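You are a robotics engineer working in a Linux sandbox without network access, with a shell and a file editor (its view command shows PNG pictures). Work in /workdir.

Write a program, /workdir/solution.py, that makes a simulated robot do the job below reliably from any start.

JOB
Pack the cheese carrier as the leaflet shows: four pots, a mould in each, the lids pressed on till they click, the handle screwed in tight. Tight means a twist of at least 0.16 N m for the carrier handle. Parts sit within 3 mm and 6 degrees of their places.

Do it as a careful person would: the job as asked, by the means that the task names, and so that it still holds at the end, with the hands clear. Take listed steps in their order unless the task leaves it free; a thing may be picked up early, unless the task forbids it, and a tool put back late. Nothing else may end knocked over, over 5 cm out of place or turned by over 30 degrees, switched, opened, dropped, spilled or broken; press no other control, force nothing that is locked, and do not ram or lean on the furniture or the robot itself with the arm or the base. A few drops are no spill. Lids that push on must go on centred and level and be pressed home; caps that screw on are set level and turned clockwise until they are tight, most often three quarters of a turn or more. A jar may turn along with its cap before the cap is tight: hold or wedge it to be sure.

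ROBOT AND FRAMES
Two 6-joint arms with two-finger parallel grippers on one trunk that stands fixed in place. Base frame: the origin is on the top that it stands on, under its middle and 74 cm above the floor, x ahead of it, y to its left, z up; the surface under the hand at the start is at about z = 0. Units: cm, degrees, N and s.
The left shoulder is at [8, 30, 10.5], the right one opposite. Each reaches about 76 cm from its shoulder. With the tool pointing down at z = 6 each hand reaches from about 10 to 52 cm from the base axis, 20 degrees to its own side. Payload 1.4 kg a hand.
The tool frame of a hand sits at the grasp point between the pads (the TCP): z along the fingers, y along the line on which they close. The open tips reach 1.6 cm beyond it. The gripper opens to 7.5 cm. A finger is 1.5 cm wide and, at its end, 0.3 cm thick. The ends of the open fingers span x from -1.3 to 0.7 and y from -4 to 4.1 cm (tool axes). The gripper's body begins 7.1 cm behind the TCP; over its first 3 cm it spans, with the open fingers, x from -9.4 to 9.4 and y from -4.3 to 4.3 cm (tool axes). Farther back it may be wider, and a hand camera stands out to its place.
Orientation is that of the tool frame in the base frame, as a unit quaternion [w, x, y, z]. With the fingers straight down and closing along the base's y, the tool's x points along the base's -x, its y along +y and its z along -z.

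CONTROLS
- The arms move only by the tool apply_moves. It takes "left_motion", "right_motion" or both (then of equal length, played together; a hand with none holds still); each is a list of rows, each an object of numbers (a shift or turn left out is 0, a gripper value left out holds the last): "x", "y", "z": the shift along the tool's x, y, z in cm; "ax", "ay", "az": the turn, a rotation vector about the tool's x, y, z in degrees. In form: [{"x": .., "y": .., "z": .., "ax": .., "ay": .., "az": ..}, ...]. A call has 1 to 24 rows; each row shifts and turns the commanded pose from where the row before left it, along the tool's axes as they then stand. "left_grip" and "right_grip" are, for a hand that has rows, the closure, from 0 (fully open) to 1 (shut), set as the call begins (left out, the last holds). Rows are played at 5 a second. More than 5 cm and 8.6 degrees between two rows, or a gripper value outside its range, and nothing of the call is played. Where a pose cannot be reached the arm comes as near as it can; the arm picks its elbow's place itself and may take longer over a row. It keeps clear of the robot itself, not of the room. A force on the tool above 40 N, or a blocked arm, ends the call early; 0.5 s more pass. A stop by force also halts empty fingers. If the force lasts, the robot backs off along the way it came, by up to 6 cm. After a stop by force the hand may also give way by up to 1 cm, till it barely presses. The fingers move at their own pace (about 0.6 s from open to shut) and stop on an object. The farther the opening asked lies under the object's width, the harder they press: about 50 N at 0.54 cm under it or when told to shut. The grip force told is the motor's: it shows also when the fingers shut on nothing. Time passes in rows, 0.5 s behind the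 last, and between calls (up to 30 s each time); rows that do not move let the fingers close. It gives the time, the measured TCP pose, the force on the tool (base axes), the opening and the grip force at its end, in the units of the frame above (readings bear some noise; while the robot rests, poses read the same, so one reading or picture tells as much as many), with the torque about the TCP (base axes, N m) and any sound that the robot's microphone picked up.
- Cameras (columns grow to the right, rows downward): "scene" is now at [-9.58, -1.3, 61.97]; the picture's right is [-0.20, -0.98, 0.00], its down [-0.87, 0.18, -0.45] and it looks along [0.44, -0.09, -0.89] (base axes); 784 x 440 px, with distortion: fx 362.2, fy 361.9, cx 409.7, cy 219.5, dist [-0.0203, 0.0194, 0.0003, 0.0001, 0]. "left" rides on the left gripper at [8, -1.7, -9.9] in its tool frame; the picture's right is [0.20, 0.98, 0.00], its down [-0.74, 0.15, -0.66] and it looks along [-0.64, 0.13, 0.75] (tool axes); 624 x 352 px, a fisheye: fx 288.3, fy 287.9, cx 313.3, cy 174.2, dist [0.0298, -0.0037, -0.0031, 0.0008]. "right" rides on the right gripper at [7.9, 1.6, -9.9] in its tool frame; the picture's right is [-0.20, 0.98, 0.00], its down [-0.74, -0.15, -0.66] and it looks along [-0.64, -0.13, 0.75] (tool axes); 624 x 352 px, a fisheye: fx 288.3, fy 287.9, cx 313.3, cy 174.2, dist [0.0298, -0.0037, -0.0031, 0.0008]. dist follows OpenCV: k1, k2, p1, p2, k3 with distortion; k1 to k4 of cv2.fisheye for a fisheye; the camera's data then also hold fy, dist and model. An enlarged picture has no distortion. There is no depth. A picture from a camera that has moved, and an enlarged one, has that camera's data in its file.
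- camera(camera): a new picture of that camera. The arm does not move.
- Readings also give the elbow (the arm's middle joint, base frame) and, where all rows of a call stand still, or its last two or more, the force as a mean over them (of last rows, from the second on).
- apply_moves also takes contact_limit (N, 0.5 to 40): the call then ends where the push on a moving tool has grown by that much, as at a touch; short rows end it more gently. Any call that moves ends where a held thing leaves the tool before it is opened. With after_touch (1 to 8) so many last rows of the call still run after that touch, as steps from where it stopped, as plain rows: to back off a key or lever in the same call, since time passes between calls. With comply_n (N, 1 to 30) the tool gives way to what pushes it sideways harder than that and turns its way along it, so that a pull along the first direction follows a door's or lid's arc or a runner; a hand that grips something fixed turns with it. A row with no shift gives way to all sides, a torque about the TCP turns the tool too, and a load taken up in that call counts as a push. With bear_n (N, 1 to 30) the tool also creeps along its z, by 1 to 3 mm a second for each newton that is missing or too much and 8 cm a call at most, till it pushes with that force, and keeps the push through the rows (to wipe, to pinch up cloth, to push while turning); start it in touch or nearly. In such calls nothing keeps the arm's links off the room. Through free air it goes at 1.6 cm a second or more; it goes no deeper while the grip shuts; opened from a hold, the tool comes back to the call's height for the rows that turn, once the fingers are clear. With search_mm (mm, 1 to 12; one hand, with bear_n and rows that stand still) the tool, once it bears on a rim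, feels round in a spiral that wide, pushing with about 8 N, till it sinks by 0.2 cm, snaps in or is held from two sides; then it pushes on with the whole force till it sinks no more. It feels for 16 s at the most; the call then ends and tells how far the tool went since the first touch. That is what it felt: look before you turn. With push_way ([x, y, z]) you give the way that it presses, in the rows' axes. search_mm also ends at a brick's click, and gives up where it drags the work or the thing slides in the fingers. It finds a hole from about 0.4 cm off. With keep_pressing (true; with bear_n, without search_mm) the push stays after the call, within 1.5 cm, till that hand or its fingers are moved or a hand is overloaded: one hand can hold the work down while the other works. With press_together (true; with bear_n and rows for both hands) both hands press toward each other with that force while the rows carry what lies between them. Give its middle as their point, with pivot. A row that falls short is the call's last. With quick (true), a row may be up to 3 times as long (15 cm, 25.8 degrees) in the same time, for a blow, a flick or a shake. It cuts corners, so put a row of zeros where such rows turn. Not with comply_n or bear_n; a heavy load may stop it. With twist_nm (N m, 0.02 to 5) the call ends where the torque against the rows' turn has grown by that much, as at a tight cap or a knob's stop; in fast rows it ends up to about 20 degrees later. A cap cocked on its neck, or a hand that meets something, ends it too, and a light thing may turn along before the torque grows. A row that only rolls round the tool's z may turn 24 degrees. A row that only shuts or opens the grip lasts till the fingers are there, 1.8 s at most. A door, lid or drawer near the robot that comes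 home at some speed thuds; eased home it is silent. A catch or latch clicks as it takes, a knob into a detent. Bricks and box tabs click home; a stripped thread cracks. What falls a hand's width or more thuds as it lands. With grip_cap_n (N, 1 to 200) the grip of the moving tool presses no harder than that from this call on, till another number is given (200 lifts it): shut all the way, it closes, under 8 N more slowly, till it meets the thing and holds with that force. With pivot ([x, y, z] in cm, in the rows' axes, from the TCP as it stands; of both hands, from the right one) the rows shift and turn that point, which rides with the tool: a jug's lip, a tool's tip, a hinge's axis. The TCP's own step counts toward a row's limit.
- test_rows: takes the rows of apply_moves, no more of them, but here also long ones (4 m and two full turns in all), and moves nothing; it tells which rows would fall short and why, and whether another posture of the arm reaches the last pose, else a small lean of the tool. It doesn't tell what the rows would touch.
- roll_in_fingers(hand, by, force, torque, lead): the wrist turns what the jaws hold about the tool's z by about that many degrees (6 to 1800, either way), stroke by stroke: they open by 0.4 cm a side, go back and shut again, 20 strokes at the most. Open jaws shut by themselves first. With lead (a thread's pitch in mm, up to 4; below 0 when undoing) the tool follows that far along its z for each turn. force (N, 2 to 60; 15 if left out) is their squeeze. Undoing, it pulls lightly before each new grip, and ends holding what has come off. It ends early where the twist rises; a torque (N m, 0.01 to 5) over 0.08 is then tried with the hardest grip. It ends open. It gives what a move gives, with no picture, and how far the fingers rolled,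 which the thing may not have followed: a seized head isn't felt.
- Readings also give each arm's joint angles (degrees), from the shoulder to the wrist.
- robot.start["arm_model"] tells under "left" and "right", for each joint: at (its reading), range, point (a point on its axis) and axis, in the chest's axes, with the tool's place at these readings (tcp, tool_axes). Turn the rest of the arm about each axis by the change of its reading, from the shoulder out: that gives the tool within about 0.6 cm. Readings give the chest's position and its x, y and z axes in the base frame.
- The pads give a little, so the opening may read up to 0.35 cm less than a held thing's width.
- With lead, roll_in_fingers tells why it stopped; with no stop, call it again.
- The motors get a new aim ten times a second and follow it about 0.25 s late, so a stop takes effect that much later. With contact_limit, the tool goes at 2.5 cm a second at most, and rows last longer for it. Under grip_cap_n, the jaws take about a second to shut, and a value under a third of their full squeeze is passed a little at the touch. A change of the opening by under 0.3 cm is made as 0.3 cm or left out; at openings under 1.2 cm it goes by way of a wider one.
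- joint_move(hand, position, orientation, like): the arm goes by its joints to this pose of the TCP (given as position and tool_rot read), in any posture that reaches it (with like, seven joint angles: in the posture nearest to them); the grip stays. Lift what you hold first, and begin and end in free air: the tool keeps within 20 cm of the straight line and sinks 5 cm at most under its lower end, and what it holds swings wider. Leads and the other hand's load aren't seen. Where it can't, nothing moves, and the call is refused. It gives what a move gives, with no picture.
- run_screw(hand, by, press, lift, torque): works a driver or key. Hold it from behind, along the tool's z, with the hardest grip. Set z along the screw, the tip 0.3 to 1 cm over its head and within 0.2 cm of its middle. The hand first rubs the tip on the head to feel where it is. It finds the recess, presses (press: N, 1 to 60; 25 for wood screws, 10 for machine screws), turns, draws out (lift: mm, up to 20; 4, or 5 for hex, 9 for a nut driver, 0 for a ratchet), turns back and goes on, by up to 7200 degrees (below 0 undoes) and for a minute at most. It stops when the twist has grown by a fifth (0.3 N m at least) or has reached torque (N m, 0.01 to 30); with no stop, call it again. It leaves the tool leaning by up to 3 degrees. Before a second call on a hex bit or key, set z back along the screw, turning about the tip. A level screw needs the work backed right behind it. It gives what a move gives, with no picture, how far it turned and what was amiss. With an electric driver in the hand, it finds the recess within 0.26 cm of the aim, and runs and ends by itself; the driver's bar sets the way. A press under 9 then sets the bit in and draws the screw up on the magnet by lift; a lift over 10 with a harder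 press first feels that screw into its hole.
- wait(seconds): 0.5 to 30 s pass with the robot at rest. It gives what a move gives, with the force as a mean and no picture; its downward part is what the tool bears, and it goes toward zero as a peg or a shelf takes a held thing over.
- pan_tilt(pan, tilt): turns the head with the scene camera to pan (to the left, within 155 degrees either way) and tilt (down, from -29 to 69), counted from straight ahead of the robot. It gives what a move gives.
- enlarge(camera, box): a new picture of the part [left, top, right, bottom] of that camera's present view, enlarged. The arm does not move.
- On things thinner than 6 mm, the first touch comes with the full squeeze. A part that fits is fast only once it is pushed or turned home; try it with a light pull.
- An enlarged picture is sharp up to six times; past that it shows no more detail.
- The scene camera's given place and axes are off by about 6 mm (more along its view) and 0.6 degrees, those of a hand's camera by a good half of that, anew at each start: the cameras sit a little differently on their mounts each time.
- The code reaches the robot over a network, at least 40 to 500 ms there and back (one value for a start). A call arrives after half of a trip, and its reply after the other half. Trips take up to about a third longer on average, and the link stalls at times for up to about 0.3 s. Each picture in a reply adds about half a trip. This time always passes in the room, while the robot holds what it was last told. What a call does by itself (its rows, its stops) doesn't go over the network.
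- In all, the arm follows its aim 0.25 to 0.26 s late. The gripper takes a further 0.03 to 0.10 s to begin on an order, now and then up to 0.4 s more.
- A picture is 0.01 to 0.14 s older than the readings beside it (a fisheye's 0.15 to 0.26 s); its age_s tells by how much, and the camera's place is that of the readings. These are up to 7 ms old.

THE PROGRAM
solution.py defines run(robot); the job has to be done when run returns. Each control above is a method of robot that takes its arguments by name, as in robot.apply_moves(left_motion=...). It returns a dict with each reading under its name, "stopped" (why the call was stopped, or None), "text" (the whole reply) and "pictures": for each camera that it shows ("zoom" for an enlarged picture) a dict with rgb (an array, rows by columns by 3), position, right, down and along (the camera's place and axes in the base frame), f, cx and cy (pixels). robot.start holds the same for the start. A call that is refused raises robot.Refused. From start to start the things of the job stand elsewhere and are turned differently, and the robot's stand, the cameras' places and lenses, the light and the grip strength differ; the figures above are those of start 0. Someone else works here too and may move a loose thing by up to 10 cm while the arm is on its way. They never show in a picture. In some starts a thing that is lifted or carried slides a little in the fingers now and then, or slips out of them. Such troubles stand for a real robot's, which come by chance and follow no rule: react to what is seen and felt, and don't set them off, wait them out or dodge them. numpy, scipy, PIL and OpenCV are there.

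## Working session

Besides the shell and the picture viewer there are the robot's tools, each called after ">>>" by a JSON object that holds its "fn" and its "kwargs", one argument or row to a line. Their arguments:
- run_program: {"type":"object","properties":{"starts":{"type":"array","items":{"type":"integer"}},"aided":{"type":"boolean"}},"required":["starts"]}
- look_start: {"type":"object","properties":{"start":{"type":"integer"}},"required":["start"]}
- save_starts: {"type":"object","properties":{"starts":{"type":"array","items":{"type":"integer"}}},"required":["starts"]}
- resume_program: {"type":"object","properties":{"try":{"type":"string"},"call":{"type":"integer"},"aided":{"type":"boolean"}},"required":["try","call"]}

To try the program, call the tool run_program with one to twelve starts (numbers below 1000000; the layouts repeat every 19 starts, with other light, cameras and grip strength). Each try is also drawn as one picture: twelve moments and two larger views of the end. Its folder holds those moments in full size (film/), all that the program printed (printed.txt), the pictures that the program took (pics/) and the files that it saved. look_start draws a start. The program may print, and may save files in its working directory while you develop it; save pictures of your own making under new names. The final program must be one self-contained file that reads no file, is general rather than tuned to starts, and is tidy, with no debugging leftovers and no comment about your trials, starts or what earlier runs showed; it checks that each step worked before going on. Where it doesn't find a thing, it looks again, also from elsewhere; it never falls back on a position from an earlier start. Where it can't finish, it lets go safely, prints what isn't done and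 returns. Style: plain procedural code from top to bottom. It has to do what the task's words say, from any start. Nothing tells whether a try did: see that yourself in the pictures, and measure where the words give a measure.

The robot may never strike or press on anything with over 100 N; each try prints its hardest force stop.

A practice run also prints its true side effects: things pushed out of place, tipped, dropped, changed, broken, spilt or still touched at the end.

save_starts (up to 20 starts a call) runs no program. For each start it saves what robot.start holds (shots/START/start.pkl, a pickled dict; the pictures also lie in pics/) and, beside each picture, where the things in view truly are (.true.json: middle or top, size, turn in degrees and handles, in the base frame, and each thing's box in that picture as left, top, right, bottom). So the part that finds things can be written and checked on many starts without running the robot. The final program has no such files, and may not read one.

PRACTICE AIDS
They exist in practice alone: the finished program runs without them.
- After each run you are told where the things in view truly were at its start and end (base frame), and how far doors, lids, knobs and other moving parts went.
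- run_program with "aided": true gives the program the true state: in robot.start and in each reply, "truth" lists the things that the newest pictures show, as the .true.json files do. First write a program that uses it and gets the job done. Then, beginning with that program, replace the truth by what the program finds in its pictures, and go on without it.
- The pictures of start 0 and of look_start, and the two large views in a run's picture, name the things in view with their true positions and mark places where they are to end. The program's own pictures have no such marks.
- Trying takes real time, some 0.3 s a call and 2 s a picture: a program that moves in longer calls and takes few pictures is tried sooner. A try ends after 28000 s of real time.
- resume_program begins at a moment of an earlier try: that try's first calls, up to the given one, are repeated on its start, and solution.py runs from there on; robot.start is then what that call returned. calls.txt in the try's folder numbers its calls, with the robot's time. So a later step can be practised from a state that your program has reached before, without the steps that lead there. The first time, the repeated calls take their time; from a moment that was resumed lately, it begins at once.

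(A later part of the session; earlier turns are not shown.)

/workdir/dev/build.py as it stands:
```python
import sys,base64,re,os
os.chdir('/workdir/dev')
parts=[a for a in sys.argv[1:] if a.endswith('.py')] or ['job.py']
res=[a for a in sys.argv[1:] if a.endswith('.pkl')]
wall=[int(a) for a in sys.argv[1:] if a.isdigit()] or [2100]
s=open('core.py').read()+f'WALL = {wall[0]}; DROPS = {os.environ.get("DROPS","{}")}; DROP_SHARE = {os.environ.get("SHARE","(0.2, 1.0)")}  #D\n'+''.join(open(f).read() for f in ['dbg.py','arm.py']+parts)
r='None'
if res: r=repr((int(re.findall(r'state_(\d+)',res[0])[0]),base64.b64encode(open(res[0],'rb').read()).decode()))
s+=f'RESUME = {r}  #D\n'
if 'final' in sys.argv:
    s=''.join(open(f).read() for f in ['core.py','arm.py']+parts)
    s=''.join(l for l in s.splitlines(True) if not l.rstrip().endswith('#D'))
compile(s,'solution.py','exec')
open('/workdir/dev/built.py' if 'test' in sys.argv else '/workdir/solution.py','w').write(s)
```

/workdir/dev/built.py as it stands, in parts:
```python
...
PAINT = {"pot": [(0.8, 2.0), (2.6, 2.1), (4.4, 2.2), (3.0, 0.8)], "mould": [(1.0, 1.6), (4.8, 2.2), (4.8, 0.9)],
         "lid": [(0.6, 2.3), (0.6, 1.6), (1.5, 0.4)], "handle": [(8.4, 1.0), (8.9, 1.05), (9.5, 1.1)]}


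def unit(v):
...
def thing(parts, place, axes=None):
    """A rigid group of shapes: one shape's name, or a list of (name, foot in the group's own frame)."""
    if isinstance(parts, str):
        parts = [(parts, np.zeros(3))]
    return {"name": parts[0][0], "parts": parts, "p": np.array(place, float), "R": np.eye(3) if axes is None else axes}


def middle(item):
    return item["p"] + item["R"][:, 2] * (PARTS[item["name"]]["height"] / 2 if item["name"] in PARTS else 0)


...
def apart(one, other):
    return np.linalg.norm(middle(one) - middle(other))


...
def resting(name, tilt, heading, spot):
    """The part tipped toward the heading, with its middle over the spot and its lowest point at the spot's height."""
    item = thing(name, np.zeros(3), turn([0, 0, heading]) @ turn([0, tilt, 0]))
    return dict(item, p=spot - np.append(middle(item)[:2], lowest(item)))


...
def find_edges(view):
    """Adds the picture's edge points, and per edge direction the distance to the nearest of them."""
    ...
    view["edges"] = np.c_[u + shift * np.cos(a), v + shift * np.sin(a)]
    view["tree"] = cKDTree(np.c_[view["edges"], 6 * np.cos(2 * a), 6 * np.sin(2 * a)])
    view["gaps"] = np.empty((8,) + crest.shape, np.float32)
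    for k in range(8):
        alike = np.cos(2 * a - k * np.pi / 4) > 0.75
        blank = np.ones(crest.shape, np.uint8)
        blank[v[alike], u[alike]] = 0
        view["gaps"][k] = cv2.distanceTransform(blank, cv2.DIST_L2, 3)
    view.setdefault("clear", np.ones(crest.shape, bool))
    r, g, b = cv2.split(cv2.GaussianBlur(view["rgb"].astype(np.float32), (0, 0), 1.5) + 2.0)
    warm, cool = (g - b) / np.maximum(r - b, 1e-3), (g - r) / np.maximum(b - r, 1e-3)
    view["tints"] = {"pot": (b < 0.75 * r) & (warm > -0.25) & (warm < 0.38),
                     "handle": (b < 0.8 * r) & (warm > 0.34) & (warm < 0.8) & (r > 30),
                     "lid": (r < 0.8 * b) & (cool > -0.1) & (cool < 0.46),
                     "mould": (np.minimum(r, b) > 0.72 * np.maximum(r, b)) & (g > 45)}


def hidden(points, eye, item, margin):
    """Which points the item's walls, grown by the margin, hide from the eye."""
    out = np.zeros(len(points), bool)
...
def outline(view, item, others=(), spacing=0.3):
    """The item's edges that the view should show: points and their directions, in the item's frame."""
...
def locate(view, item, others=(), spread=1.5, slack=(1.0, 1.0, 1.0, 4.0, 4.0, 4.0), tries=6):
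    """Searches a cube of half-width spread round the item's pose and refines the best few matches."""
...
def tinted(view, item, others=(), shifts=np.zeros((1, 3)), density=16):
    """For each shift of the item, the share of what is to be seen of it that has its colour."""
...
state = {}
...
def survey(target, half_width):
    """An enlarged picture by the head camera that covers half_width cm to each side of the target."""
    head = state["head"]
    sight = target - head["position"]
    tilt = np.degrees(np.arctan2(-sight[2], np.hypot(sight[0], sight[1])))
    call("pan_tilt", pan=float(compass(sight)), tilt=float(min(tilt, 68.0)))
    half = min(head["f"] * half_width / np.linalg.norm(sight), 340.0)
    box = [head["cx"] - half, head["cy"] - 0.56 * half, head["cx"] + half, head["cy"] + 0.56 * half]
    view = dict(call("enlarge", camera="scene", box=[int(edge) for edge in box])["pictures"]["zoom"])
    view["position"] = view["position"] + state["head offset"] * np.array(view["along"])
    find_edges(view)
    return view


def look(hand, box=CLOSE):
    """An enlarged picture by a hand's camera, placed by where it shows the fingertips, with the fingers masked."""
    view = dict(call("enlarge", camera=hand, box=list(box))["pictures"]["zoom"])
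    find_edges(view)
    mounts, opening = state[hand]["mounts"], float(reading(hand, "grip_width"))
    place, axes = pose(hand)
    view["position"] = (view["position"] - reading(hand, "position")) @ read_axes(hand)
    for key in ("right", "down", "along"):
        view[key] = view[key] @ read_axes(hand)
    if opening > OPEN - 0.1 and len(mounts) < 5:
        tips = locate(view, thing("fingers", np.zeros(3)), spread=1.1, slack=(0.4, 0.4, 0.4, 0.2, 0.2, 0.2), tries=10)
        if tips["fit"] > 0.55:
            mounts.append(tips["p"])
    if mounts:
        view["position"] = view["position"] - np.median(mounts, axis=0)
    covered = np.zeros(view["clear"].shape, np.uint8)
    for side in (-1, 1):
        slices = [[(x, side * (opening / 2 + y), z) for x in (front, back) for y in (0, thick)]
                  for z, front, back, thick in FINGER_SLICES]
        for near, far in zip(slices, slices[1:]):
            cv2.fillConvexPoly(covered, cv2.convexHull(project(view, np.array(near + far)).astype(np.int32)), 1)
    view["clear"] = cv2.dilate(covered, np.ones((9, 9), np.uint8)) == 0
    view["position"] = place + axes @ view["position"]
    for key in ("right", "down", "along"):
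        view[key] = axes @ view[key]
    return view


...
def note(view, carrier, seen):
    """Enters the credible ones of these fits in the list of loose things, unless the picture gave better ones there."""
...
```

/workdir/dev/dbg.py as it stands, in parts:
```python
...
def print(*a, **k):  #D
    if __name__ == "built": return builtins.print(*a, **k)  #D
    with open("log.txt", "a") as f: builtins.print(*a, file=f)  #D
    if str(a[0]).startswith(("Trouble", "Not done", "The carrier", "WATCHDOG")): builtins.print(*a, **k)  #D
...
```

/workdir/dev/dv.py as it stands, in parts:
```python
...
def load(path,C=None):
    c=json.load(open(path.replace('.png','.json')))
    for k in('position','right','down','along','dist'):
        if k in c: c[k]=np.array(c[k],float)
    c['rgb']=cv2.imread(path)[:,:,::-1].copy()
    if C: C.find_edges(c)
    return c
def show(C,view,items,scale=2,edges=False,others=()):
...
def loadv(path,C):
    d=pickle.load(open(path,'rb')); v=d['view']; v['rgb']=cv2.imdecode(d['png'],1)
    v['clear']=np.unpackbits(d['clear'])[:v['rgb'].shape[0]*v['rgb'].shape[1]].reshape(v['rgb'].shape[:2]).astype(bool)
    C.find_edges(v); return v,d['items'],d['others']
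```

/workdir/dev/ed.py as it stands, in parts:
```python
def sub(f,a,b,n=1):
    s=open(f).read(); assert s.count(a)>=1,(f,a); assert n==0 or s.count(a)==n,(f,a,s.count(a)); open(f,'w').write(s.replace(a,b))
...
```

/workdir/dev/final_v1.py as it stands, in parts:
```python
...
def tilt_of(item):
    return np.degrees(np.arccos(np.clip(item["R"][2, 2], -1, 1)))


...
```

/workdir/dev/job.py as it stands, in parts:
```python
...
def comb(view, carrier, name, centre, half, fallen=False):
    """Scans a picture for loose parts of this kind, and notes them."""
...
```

View /tmp/s417b.png

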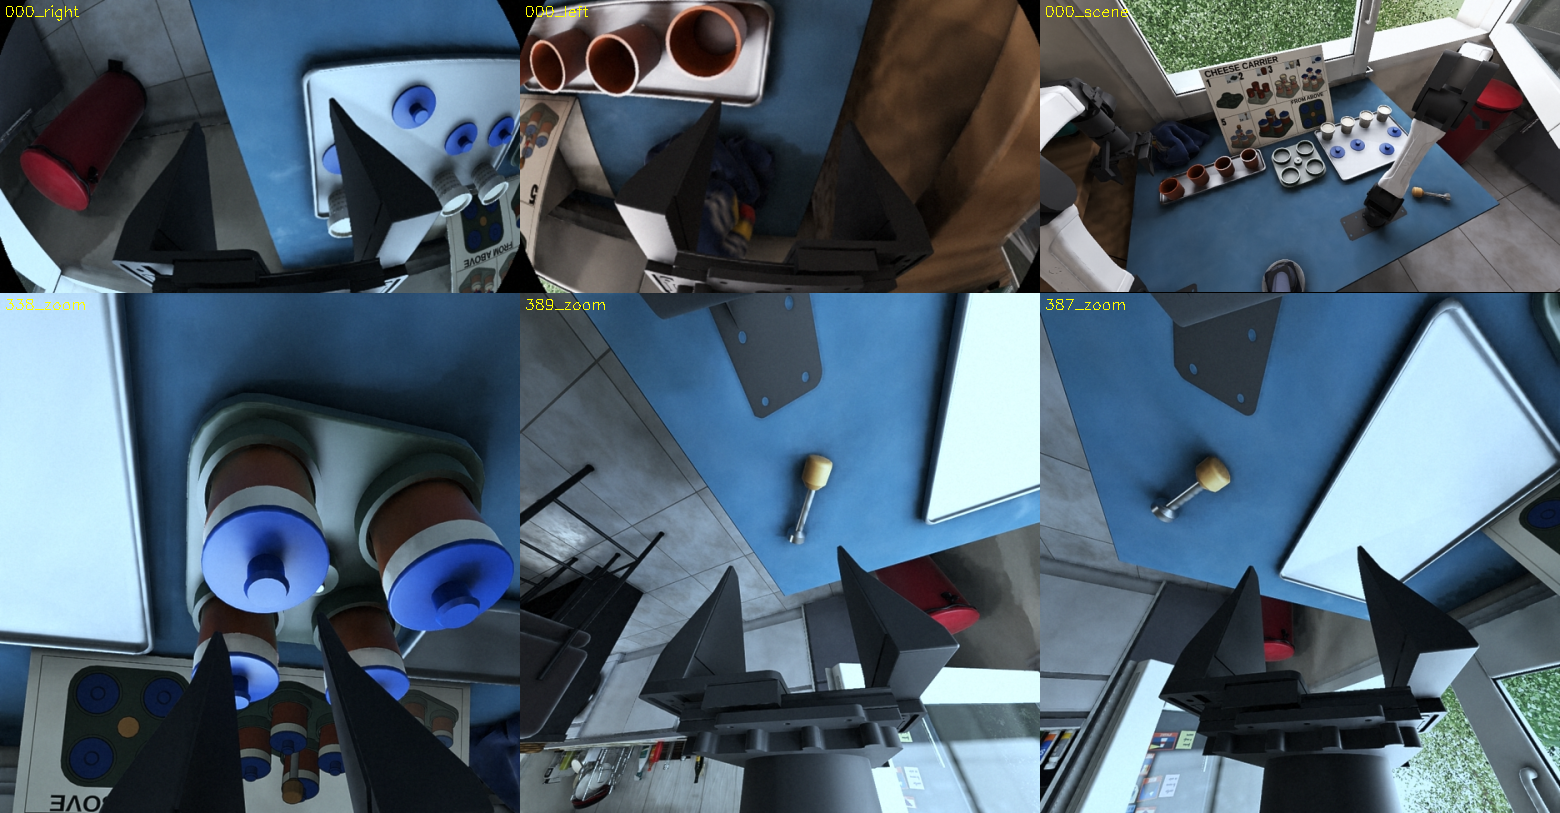

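```bash
cd /workdir/dev; cat > h5.py <<'E'
import pickle,numpy as np,collections
np.set_printoptions(precision=2,suppress=True,linewidth=200)
D=[x for x in pickle.load(open('/tmp/col2.pkl','rb')) if not x[2]]
print('no grey',sum(x[4] is None for x in D),len(D))
D=[x for x in D if x[4] is not None]
G=np.array([x[4]/x[4][1] for x in D]); print('grey',np.percentile(G,[0,1,10,50,90,99,100],axis=0))
def tints(px,top=0.8,sat=0.8):
    r,g,b=px.T
    warm, cool = (g - b) / np.maximum(r - b, 1e-3), (g - r) / np.maximum(b - r, 1e-3)
    return {"pot": (b < 0.75 * r) & (warm > -0.25) & (warm < 0.38),
                     "handle": (b < sat * r) & (warm > 0.34) & (warm < top) & (r > 30),
                     "lid": (r < 0.8 * b) & (cool > -0.1) & (cool < 0.46),
                     "mould": (np.minimum(r, b) > 0.72 * np.maximum(r, b)) & (g > 45)}
ref=np.array([0.97,1,1.05])
for e,top,sat in ((0,.8,.8),(0,1.15,.8),(0,1.15,.85),(.5,.8,.8),(.5,1.1,.8),(.7,1.1,.8),(.7,1.1,.83),(1,.8,.8),(1,1.1,.8)):
    s=f'e {e} top {top} sat {sat}:'
    for name in ('pot','mould','lid','handle'):
        L=np.array([tints(px*(ref*grey[1]/grey)**e,top,sat)[name].mean() for f,n,h,px,grey in D if n==name and 'start417' not in f])
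        s+=f'  {name} {np.percentile(L,[0,1,10,50])}'
    s+='  417 '+str(np.array([tints(px*(ref*grey[1]/grey)**e,top,sat)['handle'].mean() for f,n,h,px,grey in D if 'start417' in f]))
    print(s)
for e in (0,.5,.7,1):
    s=f'e {e}'
    for name in ('pot','mould','lid','handle'):
        M=np.array([np.median(px,0)*(ref*grey[1]/grey)**e for f,n,h,px,grey in D if n==name]); r,g,b=M.T
        q={'pot':(g-b)/(r-b),'handle':(g-b)/(r-b),'lid':(g-r)/(b-r),'mould':r/b}[name]
        s+=f'  {name} {np.percentile(q,[0,1,50,99,100])}'
    print(s)
E
python h5.py
```

```text
no grey 0 2627
grey [[0.8  1.   0.93]
 [0.85 1.   0.96]
 [0.92 1.   1.  ]
 [0.97 1.   1.06]
 [1.04 1.   1.12]
 [1.08 1.   1.18]
 [1.15 1.   1.25]]
e 0 top 0.8 sat 0.8:  pot [0.64 0.74 0.84 1.  ]  mould [0.83 1.   1.   1.  ]  lid [0.67 1.   1.   1.  ]  handle [0.   0.34 0.71 1.  ]  417 [0.33 0.38 0.38 0.27 0.42 0.5 ]
e 0 top 1.15 sat 0.8:  pot [0.64 0.74 0.84 1.  ]  mould [0.83 1.   1.   1.  ]  lid [0.67 1.   1.   1.  ]  handle [0.   0.34 0.71 1.  ]  417 [0.5  0.54 0.56 0.54 0.58 0.62]
e 0 top 1.15 sat 0.85:  pot [0.64 0.74 0.84 1.  ]  mould [0.83 1.   1.   1.  ]  lid [0.67 1.   1.   1.  ]  handle [0.   0.4  0.79 1.  ]  417 [0.5  0.54 0.58 0.54 0.62 0.65]
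e 0.5 top 0.8 sat 0.8:  pot [0.64 0.75 0.84 1.  ]  mould [0.83 1.   1.   1.  ]  lid [0.69 0.98 1.   1.  ]  handle [0.   0.34 0.75 1.  ]  417 [0.48 0.5  0.5  0.5  0.54 0.5 ]
e 0.5 top 1.1 sat 0.8:  pot [0.64 0.75 0.84 1.  ]  mould [0.83 1.   1.   1.  ]  lid [0.69 0.98 1.   1.  ]  handle [0.   0.34 0.75 1.  ]  417 [0.58 0.62 0.6  0.67 0.65 0.67]
e 0.7 top 1.1 sat 0.8:  pot [0.64 0.74 0.84 1.  ]  mould [0.83 1.   1.   1.  ]  lid [0.66 0.94 1.   1.  ]  handle [0.   0.36 0.75 1.  ]  417 [0.6  0.65 0.67 0.75 0.69 0.67]
e 0.7 top 1.1 sat 0.83:  pot [0.64 0.74 0.84 1.  ]  mould [0.83 1.   1.   1.  ]  lid [0.66 0.94 1.   1.  ]  handle [0.   0.38 0.8  1.  ]  417 [0.62 0.69 0.71 0.85 0.71 0.67]
e 1 top 0.8 sat 0.8:  pot [0.64 0.74 0.84 1.  ]  mould [0.83 1.   1.   1.  ]  lid [0.57 0.86 1.   1.  ]  handle [0.   0.38 0.75 1.  ]  417 [0.67 0.73 0.83 0.98 0.77 0.5 ]
e 1 top 1.1 sat 0.8:  pot [0.64 0.74 0.84 1.  ]  mould [0.83 1.   1.   1.  ]  lid [0.57 0.86 1.   1.  ]  handle [0.   0.38 0.75 1.  ]  417 [0.67 0.73 0.83 0.98 0.77 0.67]
e 0  pot [0.11 0.13 0.24 0.33 0.38]  mould [0.88 0.9  1.02 1.15 1.17]  lid [0.17 0.21 0.3  0.38 0.4 ]  handle [0.35 0.42 0.52 0.95 1.2 ]
e 0.5  pot [0.13 0.15 0.25 0.33 0.37]  mould [0.95 0.97 1.02 1.08 1.12]  lid [0.2  0.23 0.3  0.39 0.42]  handle [0.4  0.45 0.51 0.81 0.95]
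e 0.7  pot [0.13 0.15 0.25 0.33 0.37]  mould [0.91 0.95 1.02 1.09 1.1 ]  lid [0.2  0.23 0.3  0.39 0.43]  handle [0.41 0.45 0.51 0.78 0.95]
e 1  pot [0.13 0.16 0.25 0.33 0.38]  mould [0.87 0.91 1.02 1.14 1.16]  lid [0.18 0.22 0.3  0.39 0.44]  handle [0.42 0.45 0.51 0.76 0.95]
```

```bash
cd /workdir/dev; for f in core arm job; do cp $f.py ${f}_c8.py; done; grep -n "find_edges\|tints" core.py arm.py job.py dv.py; grep -n -B2 -A12 "^def shown" core.py; grep -n -A26 "^def inspect" job.py; grep -n "in_colour" job.py; cat ed.py
```

```text
core.py:130:def find_edges(view):
core.py:156:    view["tints"] = {"pot": (b < 0.75 * r) & (warm > -0.25) & (warm < 0.38),
core.py:302:    return (view["tints"][name][v, u] & seen).sum(1) / np.maximum(seen.sum(1), 0.35 * seen.shape[1])
arm.py:345:    find_edges(view)
arm.py:352:    find_edges(view)
dv.py:9:    if C: C.find_edges(c)
dv.py:28:    C.find_edges(v); return v,d['items'],d['others']
318-
319-
320:def shown(view, item, others):
321-    """Whether the picture shows most of the fitted item, and in its colour; white proves less than other colours."""
322-    least = 0.8 if item["name"] == "mould" else 0.45
323-    return (item["count"] > 0.5 * len(outline(view, item)[0]) and tinted(view, item, others)[0] > least
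324-            and tinted(view, item)[0] > 0.72 * least)
325-
326-
327-def polish(view, item, others, slack):
328-    """Improves a rough fit, also by trying it turned a little where the slack allows that."""
329-    item = max(item, locate(view, item, others, 0.8, slack), key=worth)
330-    for angle in (24, 12) if min(slack[3:]) > 10 and tinted(view, item)[0] > 0.8 else ():
331-        turned = [spun(item, angle * item["R"] @ axle, middle(item)) for axle in ring(0, 1, 6)]
332-        item = max([item] + [locate(view, other, others, 0.8, slack, tries=1) for other in turned], key=worth)
198:def inspect(hand, item):
199-    """Looks at a loose part and its neighbours with the hand's camera; gives the part if it is still there.
200-
201-    It looks from higher up at a long part, whose ends the fingers would hide, and where a look has missed before."""
202-    name, carrier, centre = item["name"], state[hand]["carrier"], middle(item) * [1, 1, 0]
203-    least = 12.0 if on_carrier(item) else 11.0 if name == "handle" else 7.5
204-    height = max(2 * middle(item)[2] - lowest(item) + 3.5, least) + 3 * min(misses(item), 2)
205-    lane = min(lanes(hand), key=lambda heading: abs(wrapped(2 * (heading - compass(item["R"][:, 2])))))
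206-    view = look_over(hand, centre, height, lane if name == "handle" and on_carrier(item) else None)
207-    if on_carrier(item):
208-        carrier = sight_carrier(hand, view, [item], 2.0)
209-    state["loose"] = [other for other in state["loose"] if other is not item]
210-    fresh = comb(view, carrier, name, centre, (15, 15))
211-    if all(apart(item, other) > 4 for other in fresh):
212-        found = locate(view, item, [packed(carrier)], 2.5, (1.5, 1.5, 1.5, 12, 12, 12))
213-        dbg_show("inspect", view, [found])  #D
214-        fresh += note(view, carrier, [found])
215-    if all(apart(item, other) > 4 for other in fresh) and (tilt_of(item) > 10 or name in state["fallen"]):
216-        fresh += comb(view, carrier, name, centre, (10, 10), fallen=True)
217-    found = min(fresh, key=lambda other: apart(item, other), default=None)
218-    if found and apart(item, found) <= 4:
219-        return straighten(hand, view, found)
220-    dbg("GONE", name, middle(item), tilt_of(item))  #D
221-    state["phantoms"].append(item)
222-    state["searched"] = False
223-    return None
224-
344:    in_colour = item.get("by_foot") or tinted(view, found, around)[0] > 0.35
346:    if found["fit"] < least_fit or not in_colour or grip_of(found) != grip_of(item):
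def sub(f,a,b,n=1):
    s=open(f).read(); assert s.count(a)>=1,(f,a); assert n==0 or s.count(a)==n,(f,a,s.count(a)); open(f,'w').write(s.replace(a,b))
def fn(f,name,new):
    import re
    s=open(f).read(); m=re.search(r'^def '+name+r'\(.*?(?=^\S|\Z)',s,re.S|re.M); 
    m=re.search(r'^def '+name+r'\([^\n]*\n(?:(?:[ \t][^\n]*)?\n)*',s,re.M); assert m,name
    open(f,'w').write(s[:m.start()]+(new.strip('\n')+'\n\n\n' if new else '')+s[m.end():])
```

```bash
cd /workdir/dev; python - <<'E'
from ed import sub
sub('core.py','''    view.setdefault("clear", np.ones(crest.shape, bool))
    r, g, b = cv2.split(cv2.GaussianBlur(view["rgb"].astype(np.float32), (0, 0), 1.5) + 2.0)
''','''    view.setdefault("clear", np.ones(crest.shape, bool))


def find_tints(view, fingers=None):
    """Adds where the picture has each part's colour; grey fingers in view serve to take out most of a colour cast."""
    image = cv2.GaussianBlur(view["rgb"].astype(np.float32), (0, 0), 1.5) + 2.0
    if fingers is not None and fingers.any():
        cast = np.median(image[fingers], axis=0) / FINGER_GREY
        image /= np.clip(cast / cast[1], 0.8, 1.25) ** 0.7
    r, g, b = cv2.split(image)
''')
sub('core.py','''"handle": (b < 0.8 * r) & (warm > 0.34) & (warm < 0.8) & (r > 30),''','''"handle": (b < 0.82 * r) & (warm > 0.34) & (warm < 1.1) & (r > 30),''')
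sub('core.py','''(9.5, 1.1)]}
''','''(9.5, 1.1)]}
FINGER_GREY = np.array([0.97, 1.0, 1.05])
''')
sub('core.py','''    """Whether the picture shows most of the fitted item, and in its colour; white proves less than other colours."""
    least = 0.8 if item["name"] == "mould" else 0.45
    return (item["count"] > 0.5 * len(outline(view, item)[0]) and tinted(view, item, others)[0] > least
            and tinted(view, item)[0] > 0.72 * least)
''','''    """Whether the picture shows most of the fitted item, and in its colour unless another picture has shown that."""
    least = 0.8 if item["name"] == "mould" else 0.45
    in_colour = tinted(view, item, others)[0] > least and tinted(view, item)[0] > 0.72 * least
    return item["count"] > 0.5 * len(outline(view, item)[0]) and (in_colour or item.get("seen_twice", False))
''')
sub('arm.py','''np.array(view["along"])
    find_edges(view)
''','''np.array(view["along"])
    find_edges(view)
    find_tints(view)
''')
sub('arm.py','''    view["clear"] = cv2.dilate(covered, np.ones((9, 9), np.uint8)) == 0
''','''    view["clear"] = cv2.dilate(covered, np.ones((9, 9), np.uint8)) == 0
    find_tints(view, cv2.erode(covered, np.ones((17, 17), np.uint8)) > 0)
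''')
sub('job.py','''        fresh += note(view, carrier, [found])
    if all(apart''','''        fresh += note(view, carrier, [dict(found, seen_twice=found["fit"] > 0.64 and apart(item, found) < 2.5)])
    if all(apart''')
sub('job.py','''in_colour = item.get("by_foot") or tinted(''','''in_colour = item.get("by_foot") or item.get("seen_twice") or tinted(''')
sub('dv.py','if C: C.find_edges(c)','if C:\n        C.find_edges(c)\n        if hasattr(C,"find_tints"): C.find_tints(c)')
sub('dv.py',"C.find_edges(v); return","C.find_edges(v)\n    if hasattr(C,'find_tints'): C.find_tints(v,cv2.erode((~v['clear']).astype(np.uint8),np.ones((25,25),np.uint8))>0)\n    return")
E
python build.py final test; cp built.py final_v2.py; python lint.py final_v2.py; diff final_v1.py final_v2.py; md5sum ../solution.py
cat > h6.py <<'E'
import sys, numpy as np, cv2, time
from scipy.spatial.transform import Rotation
import final_v1 as A, final_v2 as B, dv
d='../runs/023_start417/pics/'
T=np.array([[-0.20,0.98,0],[-0.74,-0.15,-0.66],[-0.64,-0.13,0.75]])
class Rob:
    Refused=Exception
    def enlarge(s,**k): return {'pictures':{'zoom':s.v},'stopped':None}
def emulate(C,n,opening):
    v=dv.load(d+f'{n}_zoom.png')
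    ref=dv.load(d+f'{n}_zoom.png')
    W=np.array([v['right'],v['down'],v['along']])
    # the enlarged picture keeps the camera's axes
    U,_,Vt=np.linalg.svd(W.T@T); R=U@Vt
    p=v['position']-R@np.array([7.9,1.6,-9.9])
    r=Rob(); r.v=v
    q=Rotation.from_matrix(R).as_quat()
    C.state.update(robot=r,heard='',chest=np.array([0,0,10.5]),model={'right':{'point':[[8,-30,0]]}},reading={'right_position':p,'right_tool_rot':np.roll(q,1),'right_grip_width':opening},loose=[],phantoms=[],placed=[])
    C.state['carrier']=C.thing(C.CARRIER,[32.3,-16,0])
    C.state['right']={'skew':np.zeros(3),'mounts':[]}
    return C.look('right'),p,R
v,p,R=emulate(B,340,7.5); print(p,R[:,2],v['clear'].mean())
cv2.imwrite('/tmp/e.png',dv.show(B,v,[],1))
E
python h6.py
```

```text
unused globals {'run'}
long lines []
60a61
> FINGER_GREY = np.array([0.97, 1.0, 1.05])
154c155,163
<     r, g, b = cv2.split(cv2.GaussianBlur(view["rgb"].astype(np.float32), (0, 0), 1.5) + 2.0)
---
> 
> 
> def find_tints(view, fingers=None):
>     """Adds where the picture has each part's colour; grey fingers in view serve to take out most of a colour cast."""
>     image = cv2.GaussianBlur(view["rgb"].astype(np.float32), (0, 0), 1.5) + 2.0
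>     if fingers is not None and fingers.any():
>         cast = np.median(image[fingers], axis=0) / FINGER_GREY
>         image /= np.clip(cast / cast[1], 0.8, 1.25) ** 0.7
>     r, g, b = cv2.split(image)
157c166
<                      "handle": (b < 0.8 * r) & (warm > 0.34) & (warm < 0.8) & (r > 30),
---
>                      "handle": (b < 0.82 * r) & (warm > 0.34) & (warm < 1.1) & (r > 30),
321c330
<     """Whether the picture shows most of the fitted item, and in its colour; white proves less than other colours."""
---
>     """Whether the picture shows most of the fitted item, and in its colour unless another picture has shown that."""
323,324c332,333
<     return (item["count"] > 0.5 * len(outline(view, item)[0]) and tinted(view, item, others)[0] > least
<             and tinted(view, item)[0] > 0.72 * least)
---
>     in_colour = tinted(view, item, others)[0] > least and tinted(view, item)[0] > 0.72 * least
>     return item["count"] > 0.5 * len(outline(view, item)[0]) and (in_colour or item.get("seen_twice", False))
710a720
>     find_tints(view)
735a746
>     find_tints(view, cv2.erode(covered, np.ones((17, 17), np.uint8)) > 0)
962c973
<         fresh += note(view, carrier, [found])
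---
>         fresh += note(view, carrier, [dict(found, seen_twice=found["fit"] > 0.64 and apart(item, found) < 2.5)])
1087c1098
<     in_colour = item.get("by_foot") or tinted(view, found, around)[0] > 0.35
---
>     in_colour = item.get("by_foot") or item.get("seen_twice") or tinted(view, found, around)[0] > 0.35
677c30752832c418e57017e2ad5686b8  ../solution.py
[  5.21 -47.37  11.38] [ 0.03  0.02 -1.  ] 0.8235972427679158
```

```bash
cd /workdir/dev; cat >> h6.py <<'E'
for n in (340,345,351,357,389,387,353):
    s=str(n)
    for C in (A,B):
        v,p,R=emulate(C,n,7.5 if n!=353 else 4.5)
        got=C.comb(v,C.state['carrier'],'handle',np.array([4.6,-49.6,0]),(15,15))
        s+='   '+C.__name__+' '+str([(C.middle(g).round(1).tolist(),round(g['fit'],2),round(C.tinted(v,g)[0],2)) for g in got])
    item=B.resting('handle',90,55,np.array([4.67,-49.47,0.4]))
    f=B.locate(v,item,[],2.5,(1.5,1.5,1.5,12,12,12))
    print(s,'| fallback fit %.2f apart %.2f'%(f['fit'],B.apart(item,f)))
E
python h6.py; ls ../runs/022_start400/v*.pkl | sed 's/.*v[0-9]*_//' | sort | uniq -c; grep -n "dbg_show" job.py
```

```text
[  5.21 -47.37  11.38] [ 0.03  0.02 -1.  ] 0.8235972427679158
340   final_v1 []   final_v2 [([5.5, -49.7, 2.3], 0.58, np.float64(0.58))] | fallback fit 0.67 apart 0.83
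345   final_v1 []   final_v2 [([5.7, -49.7, 2.3], 0.57, np.float64(0.6))] | fallback fit 0.68 apart 0.93
351   final_v1 []   final_v2 [([5.5, -49.4, 2.3], 0.63, np.float64(0.88))] | fallback fit 0.64 apart 0.95
357   final_v1 []   final_v2 [([5.6, -49.5, 2.2], 0.71, np.float64(0.77))] | fallback fit 0.70 apart 0.95
389   final_v1 [([5.7, -49.7, 2.1], 0.71, np.float64(0.5))]   final_v2 [([5.7, -49.7, 2.1], 0.71, np.float64(1.0))] | fallback fit 0.71 apart 1.08
387   final_v1 [([5.1, -48.9, 1.6], 0.65, np.float64(0.52))]   final_v2 [([5.1, -48.9, 1.6], 0.65, np.float64(1.0))] | fallback fit 0.65 apart 0.75
353   final_v1 []   final_v2 [] | fallback fit 0.69 apart 1.04
      1 carrier.pkl
     13 check.pkl
     16 handle.pkl
      1 held.pkl
      3 loose_handle.pkl
      5 loose_lid.pkl
      5 loose_mould.pkl
      5 loose_pot.pkl
     28 seat.pkl
     14 sight.pkl
      2 visit.pkl
34:        dbg_show("carrier", view, found[:1])  #D
110:    dbg_show(("fallen_" if fallen else "loose_") + name, view, seen[:6])  #D
213:        dbg_show("inspect", view, [found])  #D
235:        dbg_show("nocarrier", view, [carrier])  #D
252:        dbg_show("visit", view, [state[hand]["carrier"]])  #D
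266:        dbg_show("noheld", view, [found])  #D
343:    dbg_show("sight", view, [found])  #D
407:        dbg_show("held", view, [at_tool(state[hand]["held"], *pose(hand))])  #D
490:    dbg_show("seat", view, [dict(held, fit=state[hand]["held"]["fit"]), carrier])  #D
570:    dbg_show("check", view, [found, carrier])  #D
612:    dbg_show("handle", view, [found, carrier])  #D
```

```bash
cd /workdir/dev; cat > h7.py <<'E'
import sys, glob, pickle, numpy as np, cv2, time, random
cv2.setNumThreads(1)
import final_v1 as A, final_v2 as B, dv
part=int(sys.argv[1]); t0=time.time()
fs=sorted(glob.glob('../runs/02[012]_*/v*_loose_*.pkl')); random.seed(1); random.shuffle(fs)
fs=[f for f in fs if 'handle' in f][:70]+[f for f in fs if 'handle' not in f][:70]; random.shuffle(fs)
ff=sorted(glob.glob('../runs/0[12]*/v*_fallen_*.pkl')); random.shuffle(ff)
fs=[x for k,f in enumerate(fs) for x in ([f,ff[k//5]] if k%5==0 else [f])]
same=n=0
for f in fs[part::2]:
    if time.time()-t0>230: break
    d=pickle.load(open(f,'rb')); name=f[:-4].split('_')[-1]; fallen='fallen' in f
    if 'placed' not in d: continue
    out=[]
    for C in (A,B):
        v,items,_=dv.loadv(f,C)
        C.state.update(loose=[],phantoms=[],placed=d['placed'],carrier=d['carrier'])
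        if v['position'][2]>45: centre,half=np.array([27,d['carrier']['p'][1]+(22 if name=='pot' else -22),0]),(25,35)
        else:
            a=v['along']*0.85-v['down']*0; centre=v['position']-a*v['position'][2]/a[2]; centre=(centre*0.7+v['position']*0.3)*[1,1,0]; half=(15,15)
            if items: centre=C.middle(items[0])*[1,1,0]
        out.append(C.comb(v,d['carrier'],name,centre,half,fallen))
    a,b=out; n+=1
    lost=[x for x in a if all(A.apart(x,y)>1 for y in b)]; new=[x for x in b if all(A.apart(x,y)>1 for y in a)]
    if lost or new: print(f[8:],'lost',[(A.middle(x).round(1).tolist(),round(x['fit'],2),round(A.tilt_of(x))) for x in lost],'new',[(A.middle(x).round(1).tolist(),round(x['fit'],2),round(A.tilt_of(x))) for x in new],flush=True)
    else: same+=1
print('same',same,'of',n)
E
export OMP_NUM_THREADS=1 OPENBLAS_NUM_THREADS=1; (python h7.py 0 > /tmp/r0.txt 2>&1 &) ; python h7.py 1 > /tmp/r1.txt 2>&1; sleep 12; cat /tmp/r0.txt /tmp/r1.txt
```

```text
same 84 of 84
same 40 of 40
```

```bash
cd /workdir/dev; python build.py final; cmp ../solution.py final_v2.py && echo same; python lint.py ../solution.py; grep -nE "open\(|pickle|truth|#D|import (os|sys|time)" ../solution.py; md5sum ../solution.py
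```

```text
same
unused globals {'run'}
long lines []
16db208ae30a419dd9ed4c1cae27b50d  ../solution.py
```

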